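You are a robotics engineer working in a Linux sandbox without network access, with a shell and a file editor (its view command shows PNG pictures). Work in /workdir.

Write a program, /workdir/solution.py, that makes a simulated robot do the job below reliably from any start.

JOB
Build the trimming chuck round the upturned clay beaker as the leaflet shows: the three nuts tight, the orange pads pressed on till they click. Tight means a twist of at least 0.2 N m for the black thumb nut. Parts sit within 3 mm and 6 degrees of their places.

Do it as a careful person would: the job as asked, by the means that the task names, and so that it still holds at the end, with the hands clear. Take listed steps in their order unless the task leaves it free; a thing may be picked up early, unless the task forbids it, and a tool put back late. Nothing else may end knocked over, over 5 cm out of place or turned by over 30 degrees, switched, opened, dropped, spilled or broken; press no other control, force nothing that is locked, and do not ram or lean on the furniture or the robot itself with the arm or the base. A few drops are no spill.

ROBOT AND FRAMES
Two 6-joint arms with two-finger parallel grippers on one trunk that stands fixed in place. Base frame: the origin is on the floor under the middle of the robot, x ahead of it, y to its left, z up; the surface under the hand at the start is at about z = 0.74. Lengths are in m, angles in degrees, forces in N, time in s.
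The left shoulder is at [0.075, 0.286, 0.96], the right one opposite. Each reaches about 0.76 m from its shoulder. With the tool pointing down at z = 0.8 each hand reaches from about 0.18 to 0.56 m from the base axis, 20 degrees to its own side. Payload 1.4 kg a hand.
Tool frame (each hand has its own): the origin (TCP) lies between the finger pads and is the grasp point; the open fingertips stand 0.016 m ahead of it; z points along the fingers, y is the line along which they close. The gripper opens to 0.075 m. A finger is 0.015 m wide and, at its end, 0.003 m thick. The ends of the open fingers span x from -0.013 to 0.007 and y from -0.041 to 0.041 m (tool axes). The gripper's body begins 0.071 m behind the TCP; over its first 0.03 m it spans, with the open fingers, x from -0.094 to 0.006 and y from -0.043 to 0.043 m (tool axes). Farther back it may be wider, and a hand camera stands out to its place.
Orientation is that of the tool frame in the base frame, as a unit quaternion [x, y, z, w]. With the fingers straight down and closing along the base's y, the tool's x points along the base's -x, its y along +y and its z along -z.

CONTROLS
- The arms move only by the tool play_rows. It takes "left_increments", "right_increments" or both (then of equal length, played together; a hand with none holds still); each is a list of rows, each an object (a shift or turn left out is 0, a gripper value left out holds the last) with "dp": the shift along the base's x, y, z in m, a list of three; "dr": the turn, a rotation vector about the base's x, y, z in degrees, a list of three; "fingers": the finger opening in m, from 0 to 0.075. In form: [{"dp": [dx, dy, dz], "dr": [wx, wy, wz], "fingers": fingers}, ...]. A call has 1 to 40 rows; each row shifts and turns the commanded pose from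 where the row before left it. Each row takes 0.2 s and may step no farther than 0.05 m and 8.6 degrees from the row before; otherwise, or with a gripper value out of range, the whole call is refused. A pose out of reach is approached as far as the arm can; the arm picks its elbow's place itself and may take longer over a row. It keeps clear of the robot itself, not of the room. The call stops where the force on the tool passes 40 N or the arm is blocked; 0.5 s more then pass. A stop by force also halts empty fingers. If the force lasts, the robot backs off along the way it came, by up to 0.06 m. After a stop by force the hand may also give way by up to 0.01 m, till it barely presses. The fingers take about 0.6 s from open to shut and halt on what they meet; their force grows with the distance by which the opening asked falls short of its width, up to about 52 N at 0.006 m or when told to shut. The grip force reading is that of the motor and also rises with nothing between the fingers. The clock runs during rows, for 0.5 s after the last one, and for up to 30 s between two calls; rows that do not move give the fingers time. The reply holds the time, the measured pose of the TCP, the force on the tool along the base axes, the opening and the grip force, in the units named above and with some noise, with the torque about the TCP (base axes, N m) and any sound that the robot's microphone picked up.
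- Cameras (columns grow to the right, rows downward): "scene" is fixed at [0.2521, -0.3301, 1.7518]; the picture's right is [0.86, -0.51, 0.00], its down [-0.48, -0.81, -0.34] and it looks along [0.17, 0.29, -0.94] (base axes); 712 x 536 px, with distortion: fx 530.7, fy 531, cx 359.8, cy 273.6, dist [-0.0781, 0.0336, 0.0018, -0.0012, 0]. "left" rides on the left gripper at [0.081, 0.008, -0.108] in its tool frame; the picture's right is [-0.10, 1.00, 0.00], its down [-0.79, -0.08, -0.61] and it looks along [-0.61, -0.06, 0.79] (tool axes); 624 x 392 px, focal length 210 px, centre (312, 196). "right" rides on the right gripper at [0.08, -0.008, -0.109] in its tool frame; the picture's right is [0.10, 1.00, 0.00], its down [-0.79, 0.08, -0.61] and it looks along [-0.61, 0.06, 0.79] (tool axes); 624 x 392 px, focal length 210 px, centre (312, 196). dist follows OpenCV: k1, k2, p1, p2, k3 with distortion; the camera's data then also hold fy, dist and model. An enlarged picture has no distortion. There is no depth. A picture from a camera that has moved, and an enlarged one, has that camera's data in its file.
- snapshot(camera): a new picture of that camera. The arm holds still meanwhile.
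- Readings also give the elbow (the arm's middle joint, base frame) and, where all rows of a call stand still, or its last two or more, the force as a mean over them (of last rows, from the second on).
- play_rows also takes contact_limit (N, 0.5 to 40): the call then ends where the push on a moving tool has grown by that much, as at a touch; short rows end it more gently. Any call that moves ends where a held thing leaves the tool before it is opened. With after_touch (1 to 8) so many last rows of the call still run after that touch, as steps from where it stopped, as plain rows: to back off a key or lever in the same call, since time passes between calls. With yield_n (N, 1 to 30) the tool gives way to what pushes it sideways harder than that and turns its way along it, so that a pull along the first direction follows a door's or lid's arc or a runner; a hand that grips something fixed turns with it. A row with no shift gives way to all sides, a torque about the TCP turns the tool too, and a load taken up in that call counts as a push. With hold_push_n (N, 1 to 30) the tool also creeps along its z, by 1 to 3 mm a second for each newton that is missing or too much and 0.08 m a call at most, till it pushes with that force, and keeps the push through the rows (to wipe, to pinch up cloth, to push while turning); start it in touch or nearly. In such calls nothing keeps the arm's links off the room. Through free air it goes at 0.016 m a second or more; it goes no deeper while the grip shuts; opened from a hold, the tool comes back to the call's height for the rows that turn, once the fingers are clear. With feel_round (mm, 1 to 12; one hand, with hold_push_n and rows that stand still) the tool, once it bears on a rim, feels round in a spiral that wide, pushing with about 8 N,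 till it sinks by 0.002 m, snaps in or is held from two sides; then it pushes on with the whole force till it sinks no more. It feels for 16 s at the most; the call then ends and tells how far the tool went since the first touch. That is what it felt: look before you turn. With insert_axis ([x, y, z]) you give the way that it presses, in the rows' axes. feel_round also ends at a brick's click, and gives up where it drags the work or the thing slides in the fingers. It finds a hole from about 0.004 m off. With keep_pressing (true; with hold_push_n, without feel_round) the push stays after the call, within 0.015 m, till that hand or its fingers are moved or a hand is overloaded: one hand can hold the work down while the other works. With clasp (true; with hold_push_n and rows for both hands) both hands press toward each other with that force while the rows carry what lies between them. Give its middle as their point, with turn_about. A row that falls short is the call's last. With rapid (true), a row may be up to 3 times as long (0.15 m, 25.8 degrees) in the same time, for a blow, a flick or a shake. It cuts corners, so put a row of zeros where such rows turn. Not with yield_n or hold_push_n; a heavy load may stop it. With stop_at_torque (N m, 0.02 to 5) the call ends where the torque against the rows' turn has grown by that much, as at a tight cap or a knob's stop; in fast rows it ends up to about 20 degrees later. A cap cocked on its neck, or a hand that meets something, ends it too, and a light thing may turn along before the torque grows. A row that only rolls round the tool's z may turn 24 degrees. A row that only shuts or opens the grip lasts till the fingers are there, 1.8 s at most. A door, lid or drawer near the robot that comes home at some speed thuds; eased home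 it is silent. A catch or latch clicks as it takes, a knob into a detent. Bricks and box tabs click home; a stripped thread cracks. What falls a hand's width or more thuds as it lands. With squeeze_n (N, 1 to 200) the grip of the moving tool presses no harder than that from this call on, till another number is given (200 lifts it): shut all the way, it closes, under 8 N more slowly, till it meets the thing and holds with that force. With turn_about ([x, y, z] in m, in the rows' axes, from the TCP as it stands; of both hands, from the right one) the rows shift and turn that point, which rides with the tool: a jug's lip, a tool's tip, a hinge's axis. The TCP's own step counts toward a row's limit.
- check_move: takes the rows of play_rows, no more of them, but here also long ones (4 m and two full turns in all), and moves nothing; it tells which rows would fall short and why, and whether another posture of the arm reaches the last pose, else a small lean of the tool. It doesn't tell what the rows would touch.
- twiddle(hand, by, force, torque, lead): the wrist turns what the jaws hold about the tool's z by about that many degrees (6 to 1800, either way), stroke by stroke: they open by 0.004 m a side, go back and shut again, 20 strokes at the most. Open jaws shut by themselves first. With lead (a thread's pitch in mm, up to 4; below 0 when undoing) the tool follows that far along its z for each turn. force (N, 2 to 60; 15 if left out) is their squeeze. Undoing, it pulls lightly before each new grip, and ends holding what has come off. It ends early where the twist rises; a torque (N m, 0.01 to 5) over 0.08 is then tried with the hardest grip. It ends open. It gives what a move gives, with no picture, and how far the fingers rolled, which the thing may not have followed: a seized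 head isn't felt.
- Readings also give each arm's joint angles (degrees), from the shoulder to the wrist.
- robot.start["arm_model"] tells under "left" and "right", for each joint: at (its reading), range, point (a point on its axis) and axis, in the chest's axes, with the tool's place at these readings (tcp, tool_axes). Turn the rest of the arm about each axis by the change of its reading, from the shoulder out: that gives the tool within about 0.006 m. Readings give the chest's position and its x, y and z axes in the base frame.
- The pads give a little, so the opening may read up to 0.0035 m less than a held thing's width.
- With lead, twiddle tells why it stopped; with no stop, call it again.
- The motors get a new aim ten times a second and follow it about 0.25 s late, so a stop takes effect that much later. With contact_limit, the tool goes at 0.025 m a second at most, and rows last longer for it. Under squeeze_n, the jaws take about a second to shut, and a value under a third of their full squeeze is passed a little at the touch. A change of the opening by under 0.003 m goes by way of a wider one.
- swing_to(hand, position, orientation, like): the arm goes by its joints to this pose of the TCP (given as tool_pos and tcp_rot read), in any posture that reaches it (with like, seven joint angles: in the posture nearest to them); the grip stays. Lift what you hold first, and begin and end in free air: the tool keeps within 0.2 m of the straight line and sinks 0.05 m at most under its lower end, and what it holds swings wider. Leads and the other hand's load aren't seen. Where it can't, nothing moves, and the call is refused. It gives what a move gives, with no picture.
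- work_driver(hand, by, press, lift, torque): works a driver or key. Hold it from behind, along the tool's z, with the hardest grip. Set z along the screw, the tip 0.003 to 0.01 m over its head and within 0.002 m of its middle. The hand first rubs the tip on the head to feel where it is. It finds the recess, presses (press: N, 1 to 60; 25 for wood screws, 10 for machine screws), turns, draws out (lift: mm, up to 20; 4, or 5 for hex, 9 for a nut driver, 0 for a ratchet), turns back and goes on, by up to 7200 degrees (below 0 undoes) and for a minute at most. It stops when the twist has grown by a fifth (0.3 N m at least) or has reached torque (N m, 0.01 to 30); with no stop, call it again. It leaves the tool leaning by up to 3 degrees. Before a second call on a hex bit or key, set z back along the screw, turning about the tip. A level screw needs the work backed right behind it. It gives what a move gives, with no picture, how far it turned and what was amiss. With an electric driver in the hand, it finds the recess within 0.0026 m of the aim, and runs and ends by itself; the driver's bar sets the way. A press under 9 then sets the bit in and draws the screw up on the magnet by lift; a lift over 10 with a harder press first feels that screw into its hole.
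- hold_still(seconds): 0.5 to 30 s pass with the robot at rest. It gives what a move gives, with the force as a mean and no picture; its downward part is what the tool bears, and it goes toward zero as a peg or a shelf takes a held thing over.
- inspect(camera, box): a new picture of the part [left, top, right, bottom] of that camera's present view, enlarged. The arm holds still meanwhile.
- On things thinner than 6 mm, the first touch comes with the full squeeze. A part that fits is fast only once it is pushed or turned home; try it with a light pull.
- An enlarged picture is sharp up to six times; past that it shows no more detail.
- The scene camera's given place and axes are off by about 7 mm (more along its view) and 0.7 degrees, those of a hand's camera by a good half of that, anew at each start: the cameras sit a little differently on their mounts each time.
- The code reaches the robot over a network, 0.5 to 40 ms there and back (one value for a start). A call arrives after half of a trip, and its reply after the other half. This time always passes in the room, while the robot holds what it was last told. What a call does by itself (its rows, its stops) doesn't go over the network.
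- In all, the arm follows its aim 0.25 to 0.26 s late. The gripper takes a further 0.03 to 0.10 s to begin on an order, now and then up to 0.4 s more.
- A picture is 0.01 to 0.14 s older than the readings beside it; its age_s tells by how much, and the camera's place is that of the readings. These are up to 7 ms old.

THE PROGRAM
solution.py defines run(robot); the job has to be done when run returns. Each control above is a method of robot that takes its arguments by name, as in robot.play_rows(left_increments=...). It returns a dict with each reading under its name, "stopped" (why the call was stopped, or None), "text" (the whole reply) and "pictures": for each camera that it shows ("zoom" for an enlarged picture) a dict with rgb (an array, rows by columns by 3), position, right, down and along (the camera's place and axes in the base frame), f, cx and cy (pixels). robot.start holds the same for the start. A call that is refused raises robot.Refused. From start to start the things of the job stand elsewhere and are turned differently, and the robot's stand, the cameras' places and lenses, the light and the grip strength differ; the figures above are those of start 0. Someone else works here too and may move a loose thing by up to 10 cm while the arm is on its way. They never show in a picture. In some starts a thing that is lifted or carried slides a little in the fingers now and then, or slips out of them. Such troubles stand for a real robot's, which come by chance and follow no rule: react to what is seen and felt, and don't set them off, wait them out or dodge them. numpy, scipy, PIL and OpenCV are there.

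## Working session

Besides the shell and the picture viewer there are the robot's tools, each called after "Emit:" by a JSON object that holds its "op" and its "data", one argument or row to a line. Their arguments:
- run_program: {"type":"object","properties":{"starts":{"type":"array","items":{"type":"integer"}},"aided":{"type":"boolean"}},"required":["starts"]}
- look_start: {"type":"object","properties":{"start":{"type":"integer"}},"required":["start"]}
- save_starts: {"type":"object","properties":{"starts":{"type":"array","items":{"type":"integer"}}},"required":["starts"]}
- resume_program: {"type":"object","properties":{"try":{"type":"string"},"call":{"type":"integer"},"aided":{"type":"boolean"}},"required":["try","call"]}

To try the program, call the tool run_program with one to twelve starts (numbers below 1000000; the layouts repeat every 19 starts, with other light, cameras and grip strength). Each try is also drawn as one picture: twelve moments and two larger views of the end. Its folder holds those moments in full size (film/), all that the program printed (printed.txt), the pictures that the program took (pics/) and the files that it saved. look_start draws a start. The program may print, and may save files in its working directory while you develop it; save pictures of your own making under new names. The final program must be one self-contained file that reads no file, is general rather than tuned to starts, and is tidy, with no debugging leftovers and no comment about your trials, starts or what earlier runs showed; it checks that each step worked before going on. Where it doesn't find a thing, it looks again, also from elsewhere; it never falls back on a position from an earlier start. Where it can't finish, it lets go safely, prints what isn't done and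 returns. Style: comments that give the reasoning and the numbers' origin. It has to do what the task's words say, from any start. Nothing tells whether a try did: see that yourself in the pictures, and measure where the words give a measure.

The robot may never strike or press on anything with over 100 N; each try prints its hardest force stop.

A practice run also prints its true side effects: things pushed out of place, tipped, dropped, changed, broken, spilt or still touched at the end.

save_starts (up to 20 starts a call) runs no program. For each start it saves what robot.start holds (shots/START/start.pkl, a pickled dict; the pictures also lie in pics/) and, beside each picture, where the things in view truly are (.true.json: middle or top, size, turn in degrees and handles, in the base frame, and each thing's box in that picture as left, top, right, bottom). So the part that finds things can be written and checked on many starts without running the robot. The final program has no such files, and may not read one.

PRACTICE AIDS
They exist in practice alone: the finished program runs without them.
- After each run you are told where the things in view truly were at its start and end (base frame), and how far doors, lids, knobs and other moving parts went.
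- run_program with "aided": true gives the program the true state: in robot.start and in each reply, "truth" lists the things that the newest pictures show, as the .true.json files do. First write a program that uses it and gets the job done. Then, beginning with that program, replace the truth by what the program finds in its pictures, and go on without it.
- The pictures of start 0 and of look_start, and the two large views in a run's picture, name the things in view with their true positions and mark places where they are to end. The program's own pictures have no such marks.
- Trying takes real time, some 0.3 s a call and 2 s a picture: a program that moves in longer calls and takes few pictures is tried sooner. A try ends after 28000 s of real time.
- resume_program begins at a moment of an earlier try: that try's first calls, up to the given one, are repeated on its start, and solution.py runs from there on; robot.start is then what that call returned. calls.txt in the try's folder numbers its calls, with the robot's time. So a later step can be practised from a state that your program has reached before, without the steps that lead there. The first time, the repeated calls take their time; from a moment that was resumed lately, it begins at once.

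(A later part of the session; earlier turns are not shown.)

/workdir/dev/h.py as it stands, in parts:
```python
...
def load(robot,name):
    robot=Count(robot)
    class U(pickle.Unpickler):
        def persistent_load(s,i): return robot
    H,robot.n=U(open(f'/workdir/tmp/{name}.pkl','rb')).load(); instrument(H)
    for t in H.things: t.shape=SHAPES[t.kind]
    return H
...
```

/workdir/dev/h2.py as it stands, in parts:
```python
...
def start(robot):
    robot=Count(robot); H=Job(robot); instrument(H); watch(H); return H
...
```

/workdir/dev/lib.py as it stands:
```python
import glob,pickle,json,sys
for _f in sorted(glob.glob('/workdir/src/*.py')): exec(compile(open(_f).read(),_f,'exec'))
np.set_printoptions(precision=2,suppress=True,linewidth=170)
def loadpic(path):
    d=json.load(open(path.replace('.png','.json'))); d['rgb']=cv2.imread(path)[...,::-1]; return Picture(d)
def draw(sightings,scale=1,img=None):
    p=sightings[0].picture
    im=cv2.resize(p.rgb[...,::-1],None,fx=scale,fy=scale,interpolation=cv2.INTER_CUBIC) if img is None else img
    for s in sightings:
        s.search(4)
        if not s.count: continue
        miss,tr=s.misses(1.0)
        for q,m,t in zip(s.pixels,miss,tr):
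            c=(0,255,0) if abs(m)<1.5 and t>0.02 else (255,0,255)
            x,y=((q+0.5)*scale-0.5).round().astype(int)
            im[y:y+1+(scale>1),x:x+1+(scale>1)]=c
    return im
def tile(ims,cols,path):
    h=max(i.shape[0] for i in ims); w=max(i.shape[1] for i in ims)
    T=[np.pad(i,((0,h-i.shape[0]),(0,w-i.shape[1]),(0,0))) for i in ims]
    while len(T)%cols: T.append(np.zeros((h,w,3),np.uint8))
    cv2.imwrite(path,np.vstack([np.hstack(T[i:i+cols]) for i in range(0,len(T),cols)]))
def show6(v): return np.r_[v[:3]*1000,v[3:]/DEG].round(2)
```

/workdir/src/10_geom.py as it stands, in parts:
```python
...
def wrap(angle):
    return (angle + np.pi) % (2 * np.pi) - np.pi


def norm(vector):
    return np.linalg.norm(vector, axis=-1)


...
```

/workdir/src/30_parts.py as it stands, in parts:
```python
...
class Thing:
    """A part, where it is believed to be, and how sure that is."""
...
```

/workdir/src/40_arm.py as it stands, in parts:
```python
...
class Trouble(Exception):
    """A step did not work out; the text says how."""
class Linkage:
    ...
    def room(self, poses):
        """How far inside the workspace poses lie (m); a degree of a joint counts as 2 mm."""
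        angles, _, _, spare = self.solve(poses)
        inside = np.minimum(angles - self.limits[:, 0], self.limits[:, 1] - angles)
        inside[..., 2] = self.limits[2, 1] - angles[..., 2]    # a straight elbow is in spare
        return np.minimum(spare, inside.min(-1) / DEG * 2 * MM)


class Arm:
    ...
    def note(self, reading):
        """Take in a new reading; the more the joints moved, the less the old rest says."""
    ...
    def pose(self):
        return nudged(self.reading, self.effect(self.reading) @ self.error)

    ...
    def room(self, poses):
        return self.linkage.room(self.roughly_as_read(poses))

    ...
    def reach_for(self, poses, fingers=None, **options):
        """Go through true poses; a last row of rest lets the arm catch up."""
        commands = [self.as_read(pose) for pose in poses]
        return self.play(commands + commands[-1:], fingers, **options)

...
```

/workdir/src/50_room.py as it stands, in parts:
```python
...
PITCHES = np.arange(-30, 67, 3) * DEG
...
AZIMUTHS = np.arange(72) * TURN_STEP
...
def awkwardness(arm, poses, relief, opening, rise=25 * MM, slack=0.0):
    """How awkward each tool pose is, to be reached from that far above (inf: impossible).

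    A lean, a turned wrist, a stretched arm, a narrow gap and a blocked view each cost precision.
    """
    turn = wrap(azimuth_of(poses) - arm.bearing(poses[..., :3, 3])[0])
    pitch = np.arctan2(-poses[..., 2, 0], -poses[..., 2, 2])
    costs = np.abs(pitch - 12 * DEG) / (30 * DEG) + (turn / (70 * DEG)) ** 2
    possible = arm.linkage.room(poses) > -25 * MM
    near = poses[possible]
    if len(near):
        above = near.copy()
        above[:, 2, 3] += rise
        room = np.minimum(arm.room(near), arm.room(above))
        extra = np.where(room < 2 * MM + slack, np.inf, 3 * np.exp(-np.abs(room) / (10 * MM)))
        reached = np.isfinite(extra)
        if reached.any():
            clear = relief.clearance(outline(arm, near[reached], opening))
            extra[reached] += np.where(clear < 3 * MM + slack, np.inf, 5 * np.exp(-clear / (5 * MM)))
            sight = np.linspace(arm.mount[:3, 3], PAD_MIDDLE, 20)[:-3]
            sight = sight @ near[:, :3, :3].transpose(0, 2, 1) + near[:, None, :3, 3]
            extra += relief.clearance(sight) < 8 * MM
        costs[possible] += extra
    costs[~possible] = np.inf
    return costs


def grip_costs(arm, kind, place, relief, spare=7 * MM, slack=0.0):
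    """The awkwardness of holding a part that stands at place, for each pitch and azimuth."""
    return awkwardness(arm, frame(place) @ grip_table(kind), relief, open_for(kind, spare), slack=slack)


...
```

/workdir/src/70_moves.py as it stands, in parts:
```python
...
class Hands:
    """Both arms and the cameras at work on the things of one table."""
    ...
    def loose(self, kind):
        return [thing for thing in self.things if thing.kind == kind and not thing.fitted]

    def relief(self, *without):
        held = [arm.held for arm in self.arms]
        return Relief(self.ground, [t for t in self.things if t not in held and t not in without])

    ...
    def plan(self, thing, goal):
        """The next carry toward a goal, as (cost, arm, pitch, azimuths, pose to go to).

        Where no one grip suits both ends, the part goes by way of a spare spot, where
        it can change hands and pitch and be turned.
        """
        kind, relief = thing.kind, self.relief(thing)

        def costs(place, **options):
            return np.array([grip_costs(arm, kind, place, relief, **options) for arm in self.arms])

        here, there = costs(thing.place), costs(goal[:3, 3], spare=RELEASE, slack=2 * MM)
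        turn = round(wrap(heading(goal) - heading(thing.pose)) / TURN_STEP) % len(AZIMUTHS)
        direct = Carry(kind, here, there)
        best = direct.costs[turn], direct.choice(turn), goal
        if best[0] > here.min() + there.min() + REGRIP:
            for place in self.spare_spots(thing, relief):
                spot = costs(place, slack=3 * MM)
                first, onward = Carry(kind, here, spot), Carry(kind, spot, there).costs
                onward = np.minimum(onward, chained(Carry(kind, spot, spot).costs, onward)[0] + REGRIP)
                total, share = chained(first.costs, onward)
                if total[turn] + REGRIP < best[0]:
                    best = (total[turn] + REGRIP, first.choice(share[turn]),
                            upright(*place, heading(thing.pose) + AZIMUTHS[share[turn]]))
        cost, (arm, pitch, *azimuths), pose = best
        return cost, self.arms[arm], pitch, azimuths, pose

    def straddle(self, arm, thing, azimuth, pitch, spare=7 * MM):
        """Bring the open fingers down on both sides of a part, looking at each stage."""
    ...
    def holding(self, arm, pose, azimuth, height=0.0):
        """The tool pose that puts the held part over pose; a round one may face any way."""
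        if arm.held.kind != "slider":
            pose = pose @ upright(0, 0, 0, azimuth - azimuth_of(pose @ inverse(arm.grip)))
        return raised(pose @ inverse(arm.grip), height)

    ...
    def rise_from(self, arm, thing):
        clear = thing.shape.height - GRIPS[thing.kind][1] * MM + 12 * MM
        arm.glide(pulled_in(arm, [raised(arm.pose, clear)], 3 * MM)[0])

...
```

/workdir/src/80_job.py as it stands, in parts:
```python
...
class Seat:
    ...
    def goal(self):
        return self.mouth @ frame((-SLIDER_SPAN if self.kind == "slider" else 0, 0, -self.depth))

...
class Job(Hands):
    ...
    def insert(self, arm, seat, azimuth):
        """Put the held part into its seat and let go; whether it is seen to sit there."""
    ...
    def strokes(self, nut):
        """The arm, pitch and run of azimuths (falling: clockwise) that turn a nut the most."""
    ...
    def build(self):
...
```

Emit:
{"op": "run_program", "data": {
  "starts": [1,2,3,4,5,6,7,8,9,10]
}}

```text
start 1: the program ran to its end; ended at 30 s after 51 calls; force stops 0; side effects: none; picture: runs/023_start1/film.png
truly, at the start (base frame, m): chuck plate middle [0.57, -0.101, 0.77], turned -89.0 degrees; centre pin middle [0.546, -0.289, 0.763], turned -7.0 degrees; centring cone middle [0.388, -0.296, 0.752], turned -158.0 degrees; leather-hard beaker middle [0.458, -0.53, 0.792], turned 28.0 degrees; trimming spinner middle [0.738, -0.334, 0.749], turned -63.0 degrees; chuck slider middle [0.356, 0.002, 0.751], turned 71.0 degrees; chuck rod middle [0.475, -0.318, 0.781], turned -90.0 degrees; chuck slider middle [0.643, 0.157, 0.751], turned 60.0 degrees; chuck rod middle [0.475, -0.362, 0.781], turned -90.0 degrees; chuck slider middle [0.48, 0.23, 0.751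], turned 116.0 degrees; chuck rod middle [0.475, -0.406, 0.781], turned -90.0 degrees; black thumb nut middle [0.685, 0.058, 0.747], turned 74.0 degrees; chuck pad middle [0.726, -0.21, 0.749], turned 154.0 degrees; black thumb nut middle [0.392, -0.083, 0.747], turned 104.0 degrees; chuck pad middle [0.315, 0.157, 0.749], turned -107.0 degrees; black thumb nut middle [0.449, 0.12, 0.747], turned -84.0 degrees
truly, at the end (base frame, m): chuck plate middle [0.57, -0.101, 0.77], turned -89.0 degrees; centre pin middle [0.546, -0.289, 0.763], turned -7.0 degrees; centring cone middle [0.388, -0.296, 0.752], turned -158.0 degrees; leather-hard beaker middle [0.458, -0.53, 0.792], turned 28.0 degrees; trimming spinner middle [0.738, -0.334, 0.749], turned -63.0 degrees; chuck slider middle [0.356, 0.002, 0.751], turned 71.0 degrees; chuck rod middle [0.475, -0.318, 0.781], turned -90.0 degrees; chuck slider middle [0.643, 0.157, 0.751], turned 60.0 degrees; chuck rod middle [0.475, -0.362, 0.781], turned -90.0 degrees; chuck slider middle [0.48, 0.23, 0.751], turned 116.0 degrees; chuck rod middle [0.475, -0.406, 0.781], turned -90.0 degrees; black thumb nut middle [0.685, 0.058, 0.747], turned 74.0 degrees; chuck pad middle [0.726, -0.21, 0.749], turned 154.0 degrees; black thumb nut middle [0.392, -0.083, 0.747], turned 104.0 degrees; chuck pad middle [0.315, 0.157, 0.749], turned -107.0 degrees; black thumb nut middle [0.449, 0.12, 0.747], turned -84.0 degrees

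MISSING {} cal [array([-6.29,  0.37,  5.41]), array([ 1.56,  4.04, -1.45])]
SAVED sv_1 at call 51
Wed Dec 23 19:27:52 2026 8.301644858

start 2: the program ran to its end; ended at 31 s after 54 calls; force stops 0; side effects: none; picture: runs/023_start2/film.png
truly, at the start (base frame, m): chuck plate middle [0.576, -0.122, 0.77], turned -85.0 degrees; centre pin middle [0.457, -0.279, 0.763], turned -141.0 degrees; centring cone middle [0.392, -0.129, 0.752], turned -123.0 degrees; leather-hard beaker middle [0.527, -0.447, 0.792], turned 33.0 degrees; trimming spinner middle [0.546, -0.361, 0.749], turned 91.0 degrees; chuck slider middle [0.392, 0.047, 0.751], turned -25.0 degrees; chuck rod middle [0.358, -0.302, 0.781], turned -82.0 degrees; chuck slider middle [0.713, 0.231, 0.751], turned -21.0 degrees; chuck rod middle [0.364, -0.346, 0.781], turned -82.0 degrees; chuck slider middle [0.402, 0.13, 0.751], turned -2.0 degrees; chuck rod middle [0.37, -0.389, 0.781], turned -82.0 degrees; black thumb nut middle [0.304, -0.12, 0.747], turned 151.0 degrees; chuck pad middle [0.427, 0.191, 0.749], turned 105.0 degrees; black thumb nut middle [0.298, 0.232, 0.747], turned -95.0 degrees; chuck pad middle [0.544, 0.235, 0.749], turned -104.0 degrees; black thumb nut middle [0.28, -0.006, 0.747], turned 100.0 degrees
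truly, at the end (base frame, m): chuck plate middle [0.576, -0.122, 0.77], turned -85.0 degrees; centre pin middle [0.457, -0.279, 0.763], turned -141.0 degrees; centring cone middle [0.392, -0.129, 0.752], turned -123.0 degrees; leather-hard beaker middle [0.527, -0.447, 0.792], turned 33.0 degrees; trimming spinner middle [0.546, -0.361, 0.749], turned 91.0 degrees; chuck slider middle [0.392, 0.047, 0.751], turned -25.0 degrees; chuck rod middle [0.358, -0.302, 0.781], turned -82.0 degrees; chuck slider middle [0.713, 0.231, 0.751], turned -21.0 degrees; chuck rod middle [0.364, -0.346, 0.781], turned -82.0 degrees; chuck slider middle [0.402, 0.13, 0.751], turned -2.0 degrees; chuck rod middle [0.37, -0.389, 0.781], turned -82.0 degrees; black thumb nut middle [0.304, -0.12, 0.747], turned 151.0 degrees; chuck pad middle [0.427, 0.191, 0.749], turned 105.0 degrees; black thumb nut middle [0.298, 0.232, 0.747], turned -95.0 degrees; chuck pad middle [0.544, 0.235, 0.749], turned -104.0 degrees; black thumb nut middle [0.28, -0.006, 0.747], turned 100.0 degrees

MISSING {} cal [array([ 6.46,  0.42, -6.19]), array([ 2.52, -4.04,  1.01])]
SAVED sv_2 at call 54
Wed Dec 23 19:27:03 2026 8.589616669

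start 3: the program ran to its end; ended at 44 s after 101 calls; force stops 0; side effects: none; picture: runs/023_start3/film.png
truly, at the start (base frame, m): chuck plate middle [0.571, -0.107, 0.77], turned -87.0 degrees; centre pin middle [0.4, -0.164, 0.763], turned 34.0 degrees; centring cone middle [0.653, -0.34, 0.752], turned 137.0 degrees; leather-hard beaker middle [0.278, -0.363, 0.792], turned -147.0 degrees; trimming spinner middle [0.621, -0.439, 0.749], turned -170.0 degrees; chuck slider middle [0.267, -0.04, 0.751], turned -79.0 degrees; chuck rod middle [0.491, -0.311, 0.781], turned -68.0 degrees; chuck slider middle [0.664, 0.107, 0.751], turned -89.0 degrees; chuck rod middle [0.508, -0.352, 0.781], turned -68.0 degrees; chuck slider middle [0.289, 0.064, 0.751], turned 145.0 degrees; chuck rod middle [0.524, -0.392, 0.781], turned -68.0 degrees; black thumb nut middle [0.384, -0.249, 0.747], turned 132.0 degrees; chuck pad middle [0.526, 0.181, 0.749], turned 13.0 degrees; black thumb nut middle [0.322, -0.021, 0.747], turned -109.0 degrees; chuck pad middle [0.385, -0.089, 0.749], turned -79.0 degrees; black thumb nut middle [0.607, 0.08, 0.747], turned 75.0 degrees
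truly, at the end (base frame, m): chuck plate middle [0.571, -0.107, 0.77], turned -87.0 degrees; centre pin middle [0.4, -0.164, 0.763], turned 34.0 degrees; centring cone middle [0.653, -0.34, 0.752], turned 137.0 degrees; leather-hard beaker middle [0.278, -0.363, 0.792], turned -147.0 degrees; trimming spinner middle [0.621, -0.439, 0.749], turned -170.0 degrees; chuck slider middle [0.267, -0.04, 0.751], turned -79.0 degrees; chuck rod middle [0.491, -0.311, 0.781], turned -68.0 degrees; chuck slider middle [0.664, 0.107, 0.751], turned -89.0 degrees; chuck rod middle [0.508, -0.352, 0.781], turned -68.0 degrees; chuck slider middle [0.289, 0.064, 0.751], turned 145.0 degrees; chuck rod middle [0.524, -0.392, 0.781], turned -68.0 degrees; black thumb nut middle [0.384, -0.249, 0.747], turned 132.0 degrees; chuck pad middle [0.526, 0.181, 0.749], turned 13.0 degrees; black thumb nut middle [0.322, -0.021, 0.747], turned -109.0 degrees; chuck pad middle [0.385, -0.089, 0.749], turned -79.0 degrees; black thumb nut middle [0.607, 0.08, 0.747], turned 75.0 degrees

MISSING {} cal [array([-0.74,  1.82,  3.11]), array([-1.21,  1.89, -4.59])]
SAVED sv_3 at call 101
Wed Dec 23 19:29:20 2026 13.397517555

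start 4: the program ran to its end; ended at 34 s after 97 calls; force stops 0; side effects: none; picture: runs/023_start4/film.png
truly, at the start (base frame, m): chuck plate middle [0.435, -0.159, 0.77], turned -175.0 degrees; centre pin middle [0.262, -0.393, 0.763], turned -153.0 degrees; centring cone middle [0.587, -0.43, 0.752], turned 58.0 degrees; leather-hard beaker middle [0.613, -0.539, 0.792], turned 162.0 degrees; trimming spinner middle [0.625, -0.21, 0.749], turned -54.0 degrees; chuck slider middle [0.332, 0.024, 0.751], turned 161.0 degrees; chuck rod middle [0.441, -0.371, 0.781], turned -92.0 degrees; chuck slider middle [0.694, -0.07, 0.751], turned -79.0 degrees; chuck rod middle [0.439, -0.415, 0.781], turned -92.0 degrees; chuck slider middle [0.625, 0.071, 0.751], turned 49.0 degrees; chuck rod middle [0.438, -0.459, 0.781], turned -92.0 degrees; black thumb nut middle [0.453, 0.123, 0.747], turned 176.0 degrees; chuck pad middle [0.587, 0.181, 0.749], turned 156.0 degrees; black thumb nut middle [0.604, -0.001, 0.747], turned -105.0 degrees; chuck pad middle [0.401, 0.238, 0.749], turned -130.0 degrees; black thumb nut middle [0.418, 0.026, 0.747], turned 156.0 degrees
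truly, at the end (base frame, m): chuck plate middle [0.435, -0.159, 0.77], turned -175.0 degrees; centre pin middle [0.262, -0.393, 0.763], turned -153.0 degrees; centring cone middle [0.587, -0.43, 0.752], turned 58.0 degrees; leather-hard beaker middle [0.613, -0.539, 0.792], turned 162.0 degrees; trimming spinner middle [0.625, -0.21, 0.749], turned -54.0 degrees; chuck slider middle [0.332, 0.024, 0.751], turned 161.0 degrees; chuck rod middle [0.441, -0.371, 0.781], turned -92.0 degrees; chuck slider middle [0.694, -0.07, 0.751], turned -79.0 degrees; chuck rod middle [0.439, -0.415, 0.781], turned -92.0 degrees; chuck slider middle [0.625, 0.071, 0.751], turned 49.0 degrees; chuck rod middle [0.438, -0.459, 0.781], turned -92.0 degrees; black thumb nut middle [0.453, 0.123, 0.747], turned 176.0 degrees; chuck pad middle [0.587, 0.181, 0.749], turned 156.0 degrees; black thumb nut middle [0.604, -0.001, 0.747], turned -105.0 degrees; chuck pad middle [0.401, 0.238, 0.749], turned -130.0 degrees; black thumb nut middle [0.418, 0.026, 0.747], turned 156.0 degrees

MISSING {} cal [array([-0.  ,  2.17, -0.12]), array([ 4.41, -1.06, -0.51])]
SAVED sv_4 at call 97
Wed Dec 23 19:29:49 2026 12.156686034

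start 5: the program ran to its end; ended at 32 s after 58 calls; force stops 0; side effects: none; picture: runs/023_start5/film.png
truly, at the start (base frame, m): chuck plate middle [0.513, -0.115, 0.77], turned -90.0 degrees; centre pin middle [0.475, -0.383, 0.763], turned -161.0 degrees; centring cone middle [0.54, -0.285, 0.752], turned -119.0 degrees; leather-hard beaker middle [0.594, -0.396, 0.792], turned 177.0 degrees; trimming spinner middle [0.324, -0.135, 0.749], turned -52.0 degrees; chuck slider middle [0.481, 0.058, 0.751], turned -107.0 degrees; chuck rod middle [0.384, -0.352, 0.781], turned -124.0 degrees; chuck slider middle [0.401, 0.18, 0.751], turned -179.0 degrees; chuck rod middle [0.359, -0.388, 0.781], turned -124.0 degrees; chuck slider middle [0.285, -0.044, 0.751], turned 143.0 degrees; chuck rod middle [0.334, -0.425, 0.781], turned -124.0 degrees; black thumb nut middle [0.666, -0.038, 0.747], turned 153.0 degrees; chuck pad middle [0.624, 0.131, 0.749], turned -169.0 degrees; black thumb nut middle [0.369, -0.018, 0.747], turned 11.0 degrees; chuck pad middle [0.607, 0.222, 0.749], turned -9.0 degrees; black thumb nut middle [0.562, 0.117, 0.747], turned 7.0 degrees
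truly, at the end (base frame, m): chuck plate middle [0.513, -0.115, 0.77], turned -90.0 degrees; centre pin middle [0.475, -0.383, 0.763], turned -161.0 degrees; centring cone middle [0.54, -0.285, 0.752], turned -119.0 degrees; leather-hard beaker middle [0.594, -0.396, 0.792], turned 177.0 degrees; trimming spinner middle [0.324, -0.135, 0.749], turned -52.0 degrees; chuck slider middle [0.481, 0.058, 0.751], turned -107.0 degrees; chuck rod middle [0.384, -0.352, 0.781], turned -124.0 degrees; chuck slider middle [0.401, 0.18, 0.751], turned -179.0 degrees; chuck rod middle [0.359, -0.388, 0.781], turned -124.0 degrees; chuck slider middle [0.285, -0.044, 0.751], turned 143.0 degrees; chuck rod middle [0.334, -0.425, 0.781], turned -124.0 degrees; black thumb nut middle [0.666, -0.038, 0.747], turned 153.0 degrees; chuck pad middle [0.624, 0.131, 0.749], turned -169.0 degrees; black thumb nut middle [0.369, -0.018, 0.747], turned 11.0 degrees; chuck pad middle [0.607, 0.222, 0.749], turned -9.0 degrees; black thumb nut middle [0.562, 0.117, 0.747], turned 7.0 degrees

MISSING {} cal [array([ 0.66, -1.03, -0.5 ]), array([ 5.13, -1.35, -5.39])]
SAVED sv_5 at call 58
Wed Dec 23 19:28:01 2026 9.069266425

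start 6: the program ran to its end; ended at 30 s after 52 calls; force stops 0; side effects: none; picture: runs/023_start6/film.png
truly, at the start (base frame, m): chuck plate middle [0.583, -0.164, 0.77], turned 4.0 degrees; centre pin middle [0.541, -0.351, 0.763], turned -8.0 degrees; centring cone middle [0.407, -0.184, 0.752], turned 14.0 degrees; leather-hard beaker middle [0.398, -0.418, 0.792], turned 105.0 degrees; trimming spinner middle [0.504, -0.586, 0.749], turned -58.0 degrees; chuck slider middle [0.352, 0.117, 0.751], turned 89.0 degrees; chuck rod middle [0.304, -0.243, 0.781], turned -104.0 degrees; chuck slider middle [0.572, 0.113, 0.751], turned 116.0 degrees; chuck rod middle [0.294, -0.285, 0.781], turned -104.0 degrees; chuck slider middle [0.285, -0.067, 0.751], turned -4.0 degrees; chuck rod middle [0.284, -0.328, 0.781], turned -104.0 degrees; black thumb nut middle [0.329, 0.038, 0.747], turned -129.0 degrees; chuck pad middle [0.644, 0.021, 0.749], turned 1.0 degrees; black thumb nut middle [0.4, -0.093, 0.747], turned -85.0 degrees; chuck pad middle [0.677, 0.168, 0.749], turned 174.0 degrees; black thumb nut middle [0.556, 0.031, 0.747], turned -27.0 degrees
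truly, at the end (base frame, m): chuck plate middle [0.583, -0.164, 0.77], turned 4.0 degrees; centre pin middle [0.541, -0.351, 0.763], turned -8.0 degrees; centring cone middle [0.407, -0.184, 0.752], turned 14.0 degrees; leather-hard beaker middle [0.398, -0.418, 0.792], turned 105.0 degrees; trimming spinner middle [0.504, -0.586, 0.749], turned -58.0 degrees; chuck slider middle [0.352, 0.117, 0.751], turned 89.0 degrees; chuck rod middle [0.304, -0.243, 0.781], turned -104.0 degrees; chuck slider middle [0.572, 0.113, 0.751], turned 116.0 degrees; chuck rod middle [0.294, -0.285, 0.781], turned -104.0 degrees; chuck slider middle [0.285, -0.067, 0.751], turned -4.0 degrees; chuck rod middle [0.284, -0.328, 0.781], turned -104.0 degrees; black thumb nut middle [0.329, 0.038, 0.747], turned -129.0 degrees; chuck pad middle [0.644, 0.021, 0.749], turned 1.0 degrees; black thumb nut middle [0.4, -0.093, 0.747], turned -85.0 degrees; chuck pad middle [0.677, 0.168, 0.749], turned 174.0 degrees; black thumb nut middle [0.556, 0.031, 0.747], turned -27.0 degrees

MISSING {} cal [array([-6.08, -4.38,  4.04]), array([-1.3 , -1.  , -2.32])]
SAVED sv_6 at call 52
Wed Dec 23 19:26:58 2026 8.545030235

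start 7: the program ran to its end; ended at 45 s after 177 calls; force stops 0; side effects: none; picture: runs/023_start7/film.png
truly, at the start (base frame, m): chuck plate middle [0.513, -0.165, 0.77], turned -90.0 degrees; centre pin middle [0.346, -0.295, 0.763], turned 102.0 degrees; centring cone middle [0.423, -0.589, 0.752], turned 93.0 degrees; leather-hard beaker middle [0.332, -0.416, 0.792], turned 73.0 degrees; trimming spinner middle [0.671, -0.386, 0.749], turned 113.0 degrees; chuck slider middle [0.487, 0.122, 0.751], turned 92.0 degrees; chuck rod middle [0.484, -0.428, 0.781], turned -113.0 degrees; chuck slider middle [0.683, -0.272, 0.751], turned -78.0 degrees; chuck rod middle [0.467, -0.469, 0.781], turned -113.0 degrees; chuck slider middle [0.454, 0.026, 0.751], turned 141.0 degrees; chuck rod middle [0.45, -0.51, 0.781], turned -113.0 degrees; black thumb nut middle [0.329, -0.075, 0.747], turned 175.0 degrees; chuck pad middle [0.621, 0.066, 0.749], turned 154.0 degrees; black thumb nut middle [0.313, -0.183, 0.747], turned -119.0 degrees; chuck pad middle [0.656, 0.156, 0.749], turned -75.0 degrees; black thumb nut middle [0.593, 0.147, 0.747], turned 8.0 degrees
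truly, at the end (base frame, m): chuck plate middle [0.513, -0.165, 0.77], turned -90.0 degrees; centre pin middle [0.346, -0.295, 0.763], turned 102.0 degrees; centring cone middle [0.423, -0.589, 0.752], turned 93.0 degrees; leather-hard beaker middle [0.332, -0.416, 0.792], turned 73.0 degrees; trimming spinner middle [0.671, -0.386, 0.749], turned 113.0 degrees; chuck slider middle [0.487, 0.122, 0.751], turned 92.0 degrees; chuck rod middle [0.484, -0.428, 0.781], turned -113.0 degrees; chuck slider middle [0.683, -0.272, 0.751], turned -78.0 degrees; chuck rod middle [0.467, -0.469, 0.781], turned -113.0 degrees; chuck slider middle [0.454, 0.026, 0.751], turned 141.0 degrees; chuck rod middle [0.45, -0.51, 0.781], turned -113.0 degrees; black thumb nut middle [0.329, -0.075, 0.747], turned 175.0 degrees; chuck pad middle [0.621, 0.066, 0.749], turned 154.0 degrees; black thumb nut middle [0.313, -0.183, 0.747], turned -119.0 degrees; chuck pad middle [0.656, 0.156, 0.749], turned -75.0 degrees; black thumb nut middle [0.593, 0.147, 0.747], turned 8.0 degrees

MISSING {} cal [array([ 4.75, -2.18, -2.02]), array([ 6.91,  0.42, -6.1 ])]
SAVED sv_7 at call 177
Wed Dec 23 19:29:37 2026 15.443257959

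start 8: the program ran to its end; ended at 31 s after 55 calls; force stops 0; side effects: none; picture: runs/023_start8/film.png
truly, at the start (base frame, m): chuck plate middle [0.497, -0.137, 0.77], turned -90.0 degrees; centre pin middle [0.592, -0.422, 0.763], turned 131.0 degrees; centring cone middle [0.518, -0.39, 0.752], turned 170.0 degrees; leather-hard beaker middle [0.651, -0.34, 0.792], turned -47.0 degrees; trimming spinner middle [0.314, -0.297, 0.749], turned 130.0 degrees; chuck slider middle [0.714, 0.113, 0.751], turned -122.0 degrees; chuck rod middle [0.425, -0.359, 0.781], turned -101.0 degrees; chuck slider middle [0.324, -0.071, 0.751], turned 36.0 degrees; chuck rod middle [0.417, -0.403, 0.781], turned -101.0 degrees; chuck slider middle [0.431, 0.108, 0.751], turned -21.0 degrees; chuck rod middle [0.408, -0.446, 0.781], turned -101.0 degrees; black thumb nut middle [0.66, -0.239, 0.747], turned -14.0 degrees; chuck pad middle [0.528, 0.061, 0.749], turned -79.0 degrees; black thumb nut middle [0.501, 0.222, 0.747], turned 84.0 degrees; chuck pad middle [0.573, 0.143, 0.749], turned 116.0 degrees; black thumb nut middle [0.294, 0.083, 0.747], turned 144.0 degrees
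truly, at the end (base frame, m): chuck plate middle [0.497, -0.137, 0.77], turned -90.0 degrees; centre pin middle [0.592, -0.422, 0.763], turned 131.0 degrees; centring cone middle [0.518, -0.39, 0.752], turned 170.0 degrees; leather-hard beaker middle [0.651, -0.34, 0.792], turned -47.0 degrees; trimming spinner middle [0.314, -0.297, 0.749], turned 130.0 degrees; chuck slider middle [0.714, 0.113, 0.751], turned -122.0 degrees; chuck rod middle [0.425, -0.359, 0.781], turned -101.0 degrees; chuck slider middle [0.324, -0.071, 0.751], turned 36.0 degrees; chuck rod middle [0.417, -0.403, 0.781], turned -101.0 degrees; chuck slider middle [0.431, 0.108, 0.751], turned -21.0 degrees; chuck rod middle [0.408, -0.446, 0.781], turned -101.0 degrees; black thumb nut middle [0.66, -0.239, 0.747], turned -14.0 degrees; chuck pad middle [0.528, 0.061, 0.749], turned -79.0 degrees; black thumb nut middle [0.501, 0.222, 0.747], turned 84.0 degrees; chuck pad middle [0.573, 0.143, 0.749], turned 116.0 degrees; black thumb nut middle [0.294, 0.083, 0.747], turned 144.0 degrees

MISSING {} cal [array([-1.38, -3.42,  3.08]), array([-3.48, -0.16,  0.96])]
SAVED sv_8 at call 55
Wed Dec 23 19:28:50 2026 9.172502425

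start 9: the program ran to its end; ended at 31 s after 53 calls; force stops 0; side effects: none; picture: runs/023_start9/film.png
truly, at the start (base frame, m): chuck plate middle [0.503, -0.166, 0.77], turned -96.0 degrees; centre pin middle [0.552, -0.322, 0.763], turned 54.0 degrees; centring cone middle [0.663, -0.379, 0.752], turned -72.0 degrees; leather-hard beaker middle [0.539, -0.474, 0.792], turned 75.0 degrees; trimming spinner middle [0.523, -0.561, 0.749], turned 105.0 degrees; chuck slider middle [0.407, 0.072, 0.751], turned -10.0 degrees; chuck rod middle [0.4, -0.383, 0.781], turned -106.0 degrees; chuck slider middle [0.325, -0.194, 0.751], turned -106.0 degrees; chuck rod middle [0.388, -0.425, 0.781], turned -106.0 degrees; chuck slider middle [0.53, 0.097, 0.751], turned 152.0 degrees; chuck rod middle [0.376, -0.467, 0.781], turned -106.0 degrees; black thumb nut middle [0.397, 0.139, 0.747], turned 90.0 degrees; chuck pad middle [0.617, 0.004, 0.749], turned 93.0 degrees; black thumb nut middle [0.389, 0.207, 0.747], turned -62.0 degrees; chuck pad middle [0.671, -0.151, 0.749], turned -96.0 degrees; black thumb nut middle [0.701, 0.077, 0.747], turned 128.0 degrees
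truly, at the end (base frame, m): chuck plate middle [0.503, -0.166, 0.77], turned -96.0 degrees; centre pin middle [0.552, -0.322, 0.763], turned 54.0 degrees; centring cone middle [0.663, -0.379, 0.752], turned -72.0 degrees; leather-hard beaker middle [0.539, -0.474, 0.792], turned 75.0 degrees; trimming spinner middle [0.523, -0.561, 0.749], turned 105.0 degrees; chuck slider middle [0.407, 0.072, 0.751], turned -10.0 degrees; chuck rod middle [0.4, -0.383, 0.781], turned -106.0 degrees; chuck slider middle [0.325, -0.194, 0.751], turned -106.0 degrees; chuck rod middle [0.388, -0.425, 0.781], turned -106.0 degrees; chuck slider middle [0.53, 0.097, 0.751], turned 152.0 degrees; chuck rod middle [0.376, -0.467, 0.781], turned -106.0 degrees; black thumb nut middle [0.397, 0.139, 0.747], turned 90.0 degrees; chuck pad middle [0.617, 0.004, 0.749], turned 93.0 degrees; black thumb nut middle [0.389, 0.207, 0.747], turned -62.0 degrees; chuck pad middle [0.671, -0.151, 0.749], turned -96.0 degrees; black thumb nut middle [0.701, 0.077, 0.747], turned 128.0 degrees

MISSING {} cal [array([-1.18, -2.  , -0.98]), array([ 0.29, -4.18, -5.09])]
SAVED sv_9 at call 53
Wed Dec 23 19:27:46 2026 9.006493705

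start 10: the program ran to its end; ended at 31 s after 73 calls; force stops 0; side effects: none; picture: runs/023_start10/film.png
truly, at the start (base frame, m): chuck plate middle [0.493, 0.352, 0.77], turned -43.0 degrees; centre pin middle [0.624, 0.051, 0.763], turned 36.0 degrees; centring cone middle [0.785, 0.238, 0.752], turned 75.0 degrees; leather-hard beaker middle [0.684, 0.136, 0.792], turned -94.0 degrees; trimming spinner middle [0.676, 0.409, 0.749], turned 126.0 degrees; chuck slider middle [0.084, 0.486, 0.751], turned 159.0 degrees; chuck rod middle [0.453, 0.119, 0.781], turned -29.0 degrees; chuck slider middle [0.353, 0.603, 0.751], turned 121.0 degrees; chuck rod middle [0.492, 0.097, 0.781], turned -29.0 degrees; chuck slider middle [0.402, 0.501, 0.751], turned 162.0 degrees; chuck rod middle [0.53, 0.075, 0.781], turned -29.0 degrees; black thumb nut middle [0.616, 0.241, 0.747], turned -163.0 degrees; chuck pad middle [0.286, 0.318, 0.749], turned -84.0 degrees; black thumb nut middle [0.168, 0.548, 0.747], turned -152.0 degrees; chuck pad middle [0.333, 0.46, 0.749], turned 63.0 degrees; black thumb nut middle [0.546, 0.574, 0.747], turned 117.0 degrees
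truly, at the end (base frame, m): chuck plate middle [0.493, 0.352, 0.77], turned -43.0 degrees; centre pin middle [0.624, 0.051, 0.763], turned 36.0 degrees; centring cone middle [0.785, 0.238, 0.752], turned 75.0 degrees; leather-hard beaker middle [0.684, 0.136, 0.792], turned -94.0 degrees; trimming spinner middle [0.676, 0.409, 0.749], turned 126.0 degrees; chuck slider middle [0.084, 0.486, 0.751], turned 159.0 degrees; chuck rod middle [0.453, 0.119, 0.781], turned -29.0 degrees; chuck slider middle [0.353, 0.603, 0.751], turned 121.0 degrees; chuck rod middle [0.492, 0.097, 0.781], turned -29.0 degrees; chuck slider middle [0.402, 0.501, 0.751], turned 162.0 degrees; chuck rod middle [0.53, 0.075, 0.781], turned -29.0 degrees; black thumb nut middle [0.616, 0.241, 0.747], turned -163.0 degrees; chuck pad middle [0.286, 0.318, 0.749], turned -84.0 degrees; black thumb nut middle [0.168, 0.548, 0.747], turned -152.0 degrees; chuck pad middle [0.333, 0.46, 0.749], turned 63.0 degrees; black thumb nut middle [0.546, 0.574, 0.747], turned 117.0 degrees

MISSING {} cal [array([ 4.71,  3.81, -2.52]), array([-0.1 ,  0.84,  1.35])]
SAVED sv_10 at call 73
Wed Dec 23 19:27:22 2026 9.888602287
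```

```bash
cd /workdir; for i in 1 2 3 4 5 6 7 8 9 10; do echo $i $(grep "^Wed" runs/023_start$i/log.txt | awk '{print $4}'); done; for i in 3 4 7; do grep -v "^Wed" runs/023_start$i/log.txt | cut -c1-140; done; ps aux --sort=-%cpu | head -4 | cut -c1-150
```

```text
1 19:26:25 19:27:52
2 19:25:33 19:27:03
3 19:26:28 19:29:20
4 19:27:04 19:29:49
5 19:26:26 19:28:01
6 19:25:33 19:26:58
7 19:25:33 19:29:37
8 19:27:00 19:28:50
9 19:26:16 19:27:46
10 19:25:33 19:27:22
  find[scene] plate [(0.79, 0.545, -0.108)]
[5] look {'plate': 0.88}
  find[scene] rack [(0.93, 0.475, -0.334)]
  find[scene] rod [(0.89, 0.501, -0.396), (0.87, 0.484, -0.355), (0.87, 0.467, -0.315)]
  find[scene] beaker [(0.79, 0.253, -0.37)]
  find[scene] cone [(1.0, 0.63, -0.341)]
  find[scene] slider [(0.93, 0.636, 0.132), (0.93, 0.278, 0.048)]
  find[scene] pad [(0.99, 0.496, 0.182), (0.98, 0.357, -0.092), (0.87, 0.637, 0.231)]
  find[scene] spinner [(0.95, 0.599, -0.441)]
  find[scene] nut [(1.0, 0.358, -0.253), (0.95, 0.293, -0.024), (0.89, 0.579, 0.081)]
[71] look {'plate': 0.85} ld[-25.62   2.83  -3.65  -0.04   3.57   0.38]
  find[left] pin [(0.67, 0.371, -0.161)]
[90] look {'plate': 0.77} rd[-10.26  -2.37  14.74   1.8   -0.38   0.54]
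  find[scene] slider [(0.53, 0.233, -0.021)]
MISSING {} cal [array([-0.74,  1.82,  3.11]), array([-1.21,  1.89, -4.59])]
SAVED sv_3 at call 101
  find[scene] plate [(0.88, 0.434, -0.155)]
[5] look {'plate': 0.9}
  find[scene] rack [(0.92, 0.441, -0.389)]
  find[scene] rod [(0.9, 0.441, -0.368), (0.86, 0.44, -0.412), (0.83, 0.439, -0.456)]
  find[scene] beaker [(0.83, 0.616, -0.536)]
  find[scene] cone [(0.95, 0.589, -0.426)]
  find[scene] slider [(0.9, 0.609, 0.062), (0.86, 0.69, -0.04)]
  find[scene] pad [(0.99, 0.585, 0.189), (0.99, 0.397, 0.246), (0.99, 0.521, 0.062)]
  find[scene] spinner [(0.94, 0.626, -0.204)]
  find[scene] nut [(0.94, 0.416, 0.032), (0.86, 0.604, 0.006), (0.85, 0.45, 0.13)]
[73] look {'plate': 0.87} ld[ 7.96 15.94 -7.04  4.07  1.68  2.93]
  find[left] pin [(0.94, 0.261, -0.389)]
  find[left] slider [(0.86, 0.351, 0.026)]
[94] look {'plate': 0.9} rd[ 0.52  0.42 -1.56 -2.39  1.85 -1.36]
MISSING {} cal [array([-0.  ,  2.17, -0.12]), array([ 4.41, -1.06, -0.51])]
SAVED sv_4 at call 97
  find[scene] plate [(0.96, 0.511, -0.173)]
[5] look {'plate': 0.88}
  find[scene] rack [(0.87, 0.473, -0.457)]
  find[scene] rod [(0.88, 0.447, -0.519), (0.85, 0.464, -0.479), (0.8, 0.481, -0.438)]
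  find[scene] beaker [(0.9, 0.329, -0.426)]
  find[scene] cone [(0.91, 0.42, -0.599)]
  find[scene] slider [(0.94, 0.487, 0.093), (0.87, 0.471, 0.005), (0.85, 0.677, -0.259)]
  find[scene] pad [(0.87, 0.656, 0.15), (0.84, 0.621, 0.059), (0.82, 0.684, -0.043)]
  find[scene] spinner [(0.95, 0.67, -0.396)]
  find[scene] nut [(1.0, 0.311, -0.19), (0.97, 0.327, -0.081), (0.88, 0.593, 0.141)]
[69] look {'plate': 0.86} ld[ -4.64 -10.49   2.78  -0.41   0.42  -2.1 ]
[114] look {'plate': 0.89} rd[-3.74 -4.26  3.44  1.73 -0.24 -0.37]
  find[scene] pin [(0.5, 0.343, -0.303)]
MISSING {} cal [array([ 4.75, -2.18, -2.02]), array([ 6.91,  0.42, -6.1 ])]
SAVED sv_7 at call 177
USER       PID %CPU %MEM    VSZ   RSS TTY      STAT START   TIME COMMAND
root         1  0.2  0.3  66596 13980 ?        S<Ll 16:44   0:28 /process_api --firecracker-init --addr 0.0.0.0:2024 --max-ws-buffer-size 32768 --bloc
root      3065  0.2  0.0      0     0 ?        I    18:38   0:07 [kdamond.0]
```

```bash
cd /workdir; cp tmp/s_022_start0_67.pkl tmp/sv_0.pkl
cat > dev/kin.py <<'E'
"""offline kinematic run of the planner from saved survey states"""
import sys,io,contextlib,traceback; sys.path.insert(0,'/workdir/dev')
from h import *
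class Dummy: pass
def fresh(n):
    class U(pickle.Unpickler):
        def persistent_load(s,i): return None
    old,_=U(open(f'/workdir/tmp/sv_{n}.pkl','rb')).load()
    r=Dummy(); r.start=pickle.load(open(f'/workdir/shots/{n}/start.pkl','rb'))
    H=Job(r)
    for a,b in zip(H.arms,old.arms): a.__dict__.update({k:v for k,v in b.__dict__.items() if k not in('robot','linkage')})
    for t in old.things:
        u=Thing(t.kind,t.pose,t.spread); u.fitted=t.fitted; H.things.append(u)
        if t.kind=='plate': H.plate=u
    H.ground=old.ground; H.bench=old.bench; H.eyes.scene=old.eyes.scene
    H.base.thing=H.plate
    H.survey=lambda *a,**k:None
    return H
STAT={}
def play(s,commands,fingers=None,**o):
    for c in commands:
        if s.linkage.room(c)<-1*MM:
            print('   SHORT',s.side,c[:3,3],s.linkage.room(c)); s.command=s.reading; return False
        s.note(c); s.command=c
    STAT['rows']=STAT.get('rows',0)+len(commands)
    if fingers is not None:
        if fingers>0: s.opening=fingers
        else:
            t=min(HH.things,key=lambda t:norm(t.place+UP*(GRIPS.get(t.kind,[0,999])[1]+8)*MM-s.pose[:3,3])) if s.held is None else s.held
            s.opening=GRIPS[t.kind][0]*MM
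    return True
Arm.play=play
def look(s,wanted,centre,radius,*arms):
    for a in s.arms:
        if a.held: a.held.pose=a.pose@a.grip
    return True
Hands.look=look
def lower(s,arm,pose,azimuth,end,**k):
    ok=arm.reach_for([s.holding(arm,pose,azimuth,0)]); arm.heard='snap'
    if not ok: raise Trouble('short lowering')
    return 0.0
Hands.lower=lower
def tighten(s,seat):
    arm,pitch,az=s.strokes(seat.thing)
    print('   strokes',arm.side,round(pitch/DEG),round((az[0]-az[-1])/DEG))
    s.straddle(arm,seat.thing,az[-1],pitch,RELEASE); s.rise_from(arm,seat.thing)
Job.tighten=tighten
tp=Hands.take_post
def take_post(s,*a):
    r=tp(s,*a)
    if r is None: print('   NOPOST')
    return r
Hands.take_post=take_post
def fail(s,*a): raise SystemError
Job.free_hands=fail
def runit(n):
    global HH
    HH=H=fresh(n); out=io.StringIO(); t=time.time(); STAT.clear()
    with contextlib.redirect_stdout(out):
        try: H.build()
        except SystemError: pass
        except Exception: traceback.print_exc(file=out)
    L=[l for l in out.getvalue().split('\n') if not l.startswith(('   at','   final','   lowered','   press'))]
    open(f'/workdir/tmp/kin_{n}.txt','w').write('\n'.join(L))
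    P=[l.split() for l in L if l.startswith('plan')]
    print(n,'done',sum(s.done for s in H.seats),'carries',len(P),'rows',STAT.get('rows'),'nopost',sum('NOPOST' in l for l in L),'strokes',[int(l.split()[-1]) for l in L if 'strokes' in l],f'{time.time()-t:.0f}s',[l[:90] for l in L if l.startswith(('!!','   SHORT')) or 'Error' in l],flush=True)
    return H
if __name__=='__main__':
    for n in sys.argv[1:]: runit(n)
E
ls shots | tr '\n' ' '; export OMP_NUM_THREADS=1 OPENBLAS_NUM_THREADS=1; (python dev/kin.py 0 1 2 3 4 5 & python dev/kin.py 6 7 8 9 10; wait)
```

```text
0 1 10 11 12 13 14 15 16 17 18 2 3 4 5 6 7 8 9 6 done 7 carries 8 rows 769 nopost 0 strokes [75, 125, 155] 9s ['!! cone: no hand can take the cone']
0 done 7 carries 8 rows 844 nopost 0 strokes [125, 145, 170] 14s ['!! cone: no hand can take the cone']
7 done 14 carries 17 rows 1541 nopost 0 strokes [135, 115, 170] 16s ['!! pad 3: no hand can take the pad']
1 done 9 carries 11 rows 1001 nopost 0 strokes [85, 125, 135] 13s ['!! rod 1: no hand can take the rod']
8 done 7 carries 9 rows 842 nopost 0 strokes [135, 155, 170] 10s ['!! cone: no hand can take the cone']
2 done 9 carries 11 rows 1084 nopost 0 strokes [75, 120, 130] 11s ['!! rod 1: no hand can take the rod']
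9 done 9 carries 10 rows 1017 nopost 0 strokes [145, 105, 155] 13s ['!! rod 3: the right arm finds no clear way']
3 done 7 carries 9 rows 903 nopost 0 strokes [90, 135, 135] 13s ['!! cone: no hand can take the cone']
10 done 2 carries 3 rows 190 nopost 0 strokes [] 2s ['!! slider 2: no hand can take the slider']
4 done 7 carries 10 rows 927 nopost 0 strokes [135, 170, 125] 10s ['!! cone: no hand can take the cone']
5 done 9 carries 10 rows 1018 nopost 0 strokes [125, 155, 115] 13s ['!! rod 1: the right arm finds no clear way']
```

```bash
cd /workdir; python - <<'E'
s=open('src/50_room.py').read()
s=s.replace("np.where(clear < 3 * MM + slack, np.inf, 5 * np.exp(-clear / (5 * MM)))","np.where(clear < MM + slack, np.inf, 6 * np.exp(-clear / (5 * MM)))")
open('src/50_room.py','w').write(s)
s=open('src/70_moves.py').read()
s=s.replace("spare=RELEASE, slack=2 * MM)","spare=RELEASE)")
open('src/70_moves.py','w').write(s)
E
cat > dev/t8.py <<'E'
from kin import *
def built(n,upto):
    H=fresh(n)
    for seat in H.seats:
        if seat.kind==upto: break
        t=H.loose(seat.kind)[0]; t.pose=seat.goal; t.fitted=True; seat.thing=t; seat.done=True
    return H
def rng(H,arm,kind,place,relief,**k):
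    c=grip_costs(arm,kind,place,relief,**k); ok=np.isfinite(c)
    if not ok.any(): return '-'
    i,j=np.unravel_index(c.argmin(),c.shape)
    return f'{arm.side[0]} p{PITCHES[ok.any(1)][0]/DEG:.0f}..{PITCHES[ok.any(1)][-1]/DEG:.0f} best {c.min():.1f}@{PITCHES[i]/DEG:.0f},{wrap(AZIMUTHS[j])/DEG:.0f}'
if __name__=='__main__':
  for n in sys.argv[1:]:
    for kind in('cone','rod','pad'):
        H=built(n,kind); rel=H.relief()
        for seat in H.seats:
            if seat.kind==kind: print(n,seat,seat.goal[:2,3],*[rng(H,a,kind,seat.goal[:3,3],rel,spare=RELEASE) for a in H.arms],sep=' | ')
        if kind=='rod':
            for t in H.loose('rod'): print('   rack',*[rng(H,a,kind,t.place,H.relief(t)) for a in H.arms],sep=' | ')
E
cd dev; python t8.py 1 2 6 7; python - <<'E'
from kin import *
H=fresh(0); print(H.arms[1].linkage.limits/DEG,H.arms[1].linkage.links,H.arms[1].linkage.wrist,H.arms[1].linkage.shoulder)
E
```

```text
1 | cone | [ 0.56 -0.1 ] | l p42..63 best 5.2@51,-60 | r p-18..63 best 3.0@39,60
1 | rod 1 | [ 0.61 -0.1 ] | - | r p48..66 best 5.3@63,80
1 | rod 2 | [ 0.54 -0.06] | l p33..66 best 1.9@42,-50 | r p-30..66 best 2.3@24,30
1 | rod 3 | [ 0.54 -0.15] | l p45..66 best 3.3@54,-30 | r p-30..66 best 1.7@30,55
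   rack | - | r p-30..66 best 0.1@12,0
   rack | - | r p-30..66 best 0.1@12,-5
   rack | - | r p-30..66 best 0.1@12,-15
1 | pad 1 | [ 0.61 -0.1 ] | - | r p30..39 best 3.4@33,0
1 | pad 2 | [ 0.54 -0.06] | l p33..66 best 1.6@42,-60 | r p-30..66 best 3.5@39,-40
1 | pad 3 | [ 0.54 -0.15] | - | r p-30..66 best 1.2@27,60
2 | cone | [ 0.57 -0.13] | l p45..63 best 4.3@54,-55 | r p-30..63 best 4.0@36,65
2 | rod 1 | [ 0.62 -0.12] | l p66..66 best 7.7@66,-70 | r p57..66 best 7.1@66,80
2 | rod 2 | [ 0.54 -0.09] | l p36..66 best 1.9@42,-40 | r p-30..66 best 2.5@33,25
2 | rod 3 | [ 0.55 -0.17] | l p51..66 best 3.5@57,-30 | r p-30..66 best 1.9@30,60
   rack | l p45..66 best 1.5@54,-65 | r p-30..66 best 0.1@12,0
   rack | l p57..66 best 2.2@63,-60 | r p-30..66 best 0.1@12,0
   rack | - | r p-30..66 best 0.1@12,-15
2 | pad 1 | [ 0.62 -0.12] | - | r p33..42 best 4.4@33,5
2 | pad 2 | [ 0.54 -0.09] | l p36..66 best 1.5@45,-50 | r p-30..66 best 2.9@45,-40
2 | pad 3 | [ 0.55 -0.17] | - | r p-30..66 best 1.4@30,60
6 | cone | [ 0.59 -0.17] | - | r p18..63 best 3.6@36,35
6 | rod 1 | [ 0.58 -0.12] | l p48..66 best 3.3@54,-40 | r p-30..66 best 2.6@33,5
6 | rod 2 | [ 0.54 -0.2 ] | l p54..66 best 3.6@60,-45 | r p-30..66 best 1.4@27,35
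6 | rod 3 | [ 0.63 -0.2 ] | - | r p36..66 best 3.9@60,60
   rack | l p36..66 best 1.2@45,-75 | r p-30..66 best 0.4@12,35
   rack | l p45..66 best 1.6@54,-70 | r p-30..66 best 0.4@12,-50
   rack | l p30..66 best 0.9@36,-65 | r p-30..66 best 0.2@12,25
6 | pad 1 | [ 0.58 -0.12] | l p48..66 best 3.0@66,-75 | r p51..66 best 7.3@66,-50
6 | pad 2 | [ 0.54 -0.2 ] | - | r p9..66 best 0.9@27,30
6 | pad 3 | [ 0.63 -0.2 ] | - | r p30..36 best 4.9@33,-20
7 | cone | [ 0.51 -0.17] | l p39..63 best 3.8@42,-60 | r p-30..63 best 2.8@12,0
7 | rod 1 | [ 0.56 -0.17] | l p60..66 best 6.8@66,-80 | r p-30..66 best 3.3@21,0
7 | rod 2 | [ 0.49 -0.13] | l p33..66 best 1.8@39,-50 | r p-30..66 best 1.9@15,30
7 | rod 3 | [ 0.49 -0.22] | l p48..66 best 3.5@57,-30 | r p-30..66 best 1.8@33,50
   rack | - | r p-30..66 best 0.1@12,-25
   rack | - | r p-30..66 best 0.1@12,-25
   rack | - | r p-30..66 best 0.1@12,-20
7 | pad 1 | [ 0.56 -0.17] | - | r p15..42 best 2.0@21,0
7 | pad 2 | [ 0.49 -0.13] | l p33..66 best 1.4@39,-55 | r p-30..66 best 2.3@27,-55
7 | pad 3 | [ 0.49 -0.22] | - | r p-30..66 best 1.3@24,60
[[-148.  173.]
 [ -88.  118.]
 [   2.  175.]
 [ -88.   88.]
 [   2.  178.]
 [-118.  118.]] [0.26 0.25 0.07] [-0.04 -0.   -0.17] [0.02 0.96]
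```

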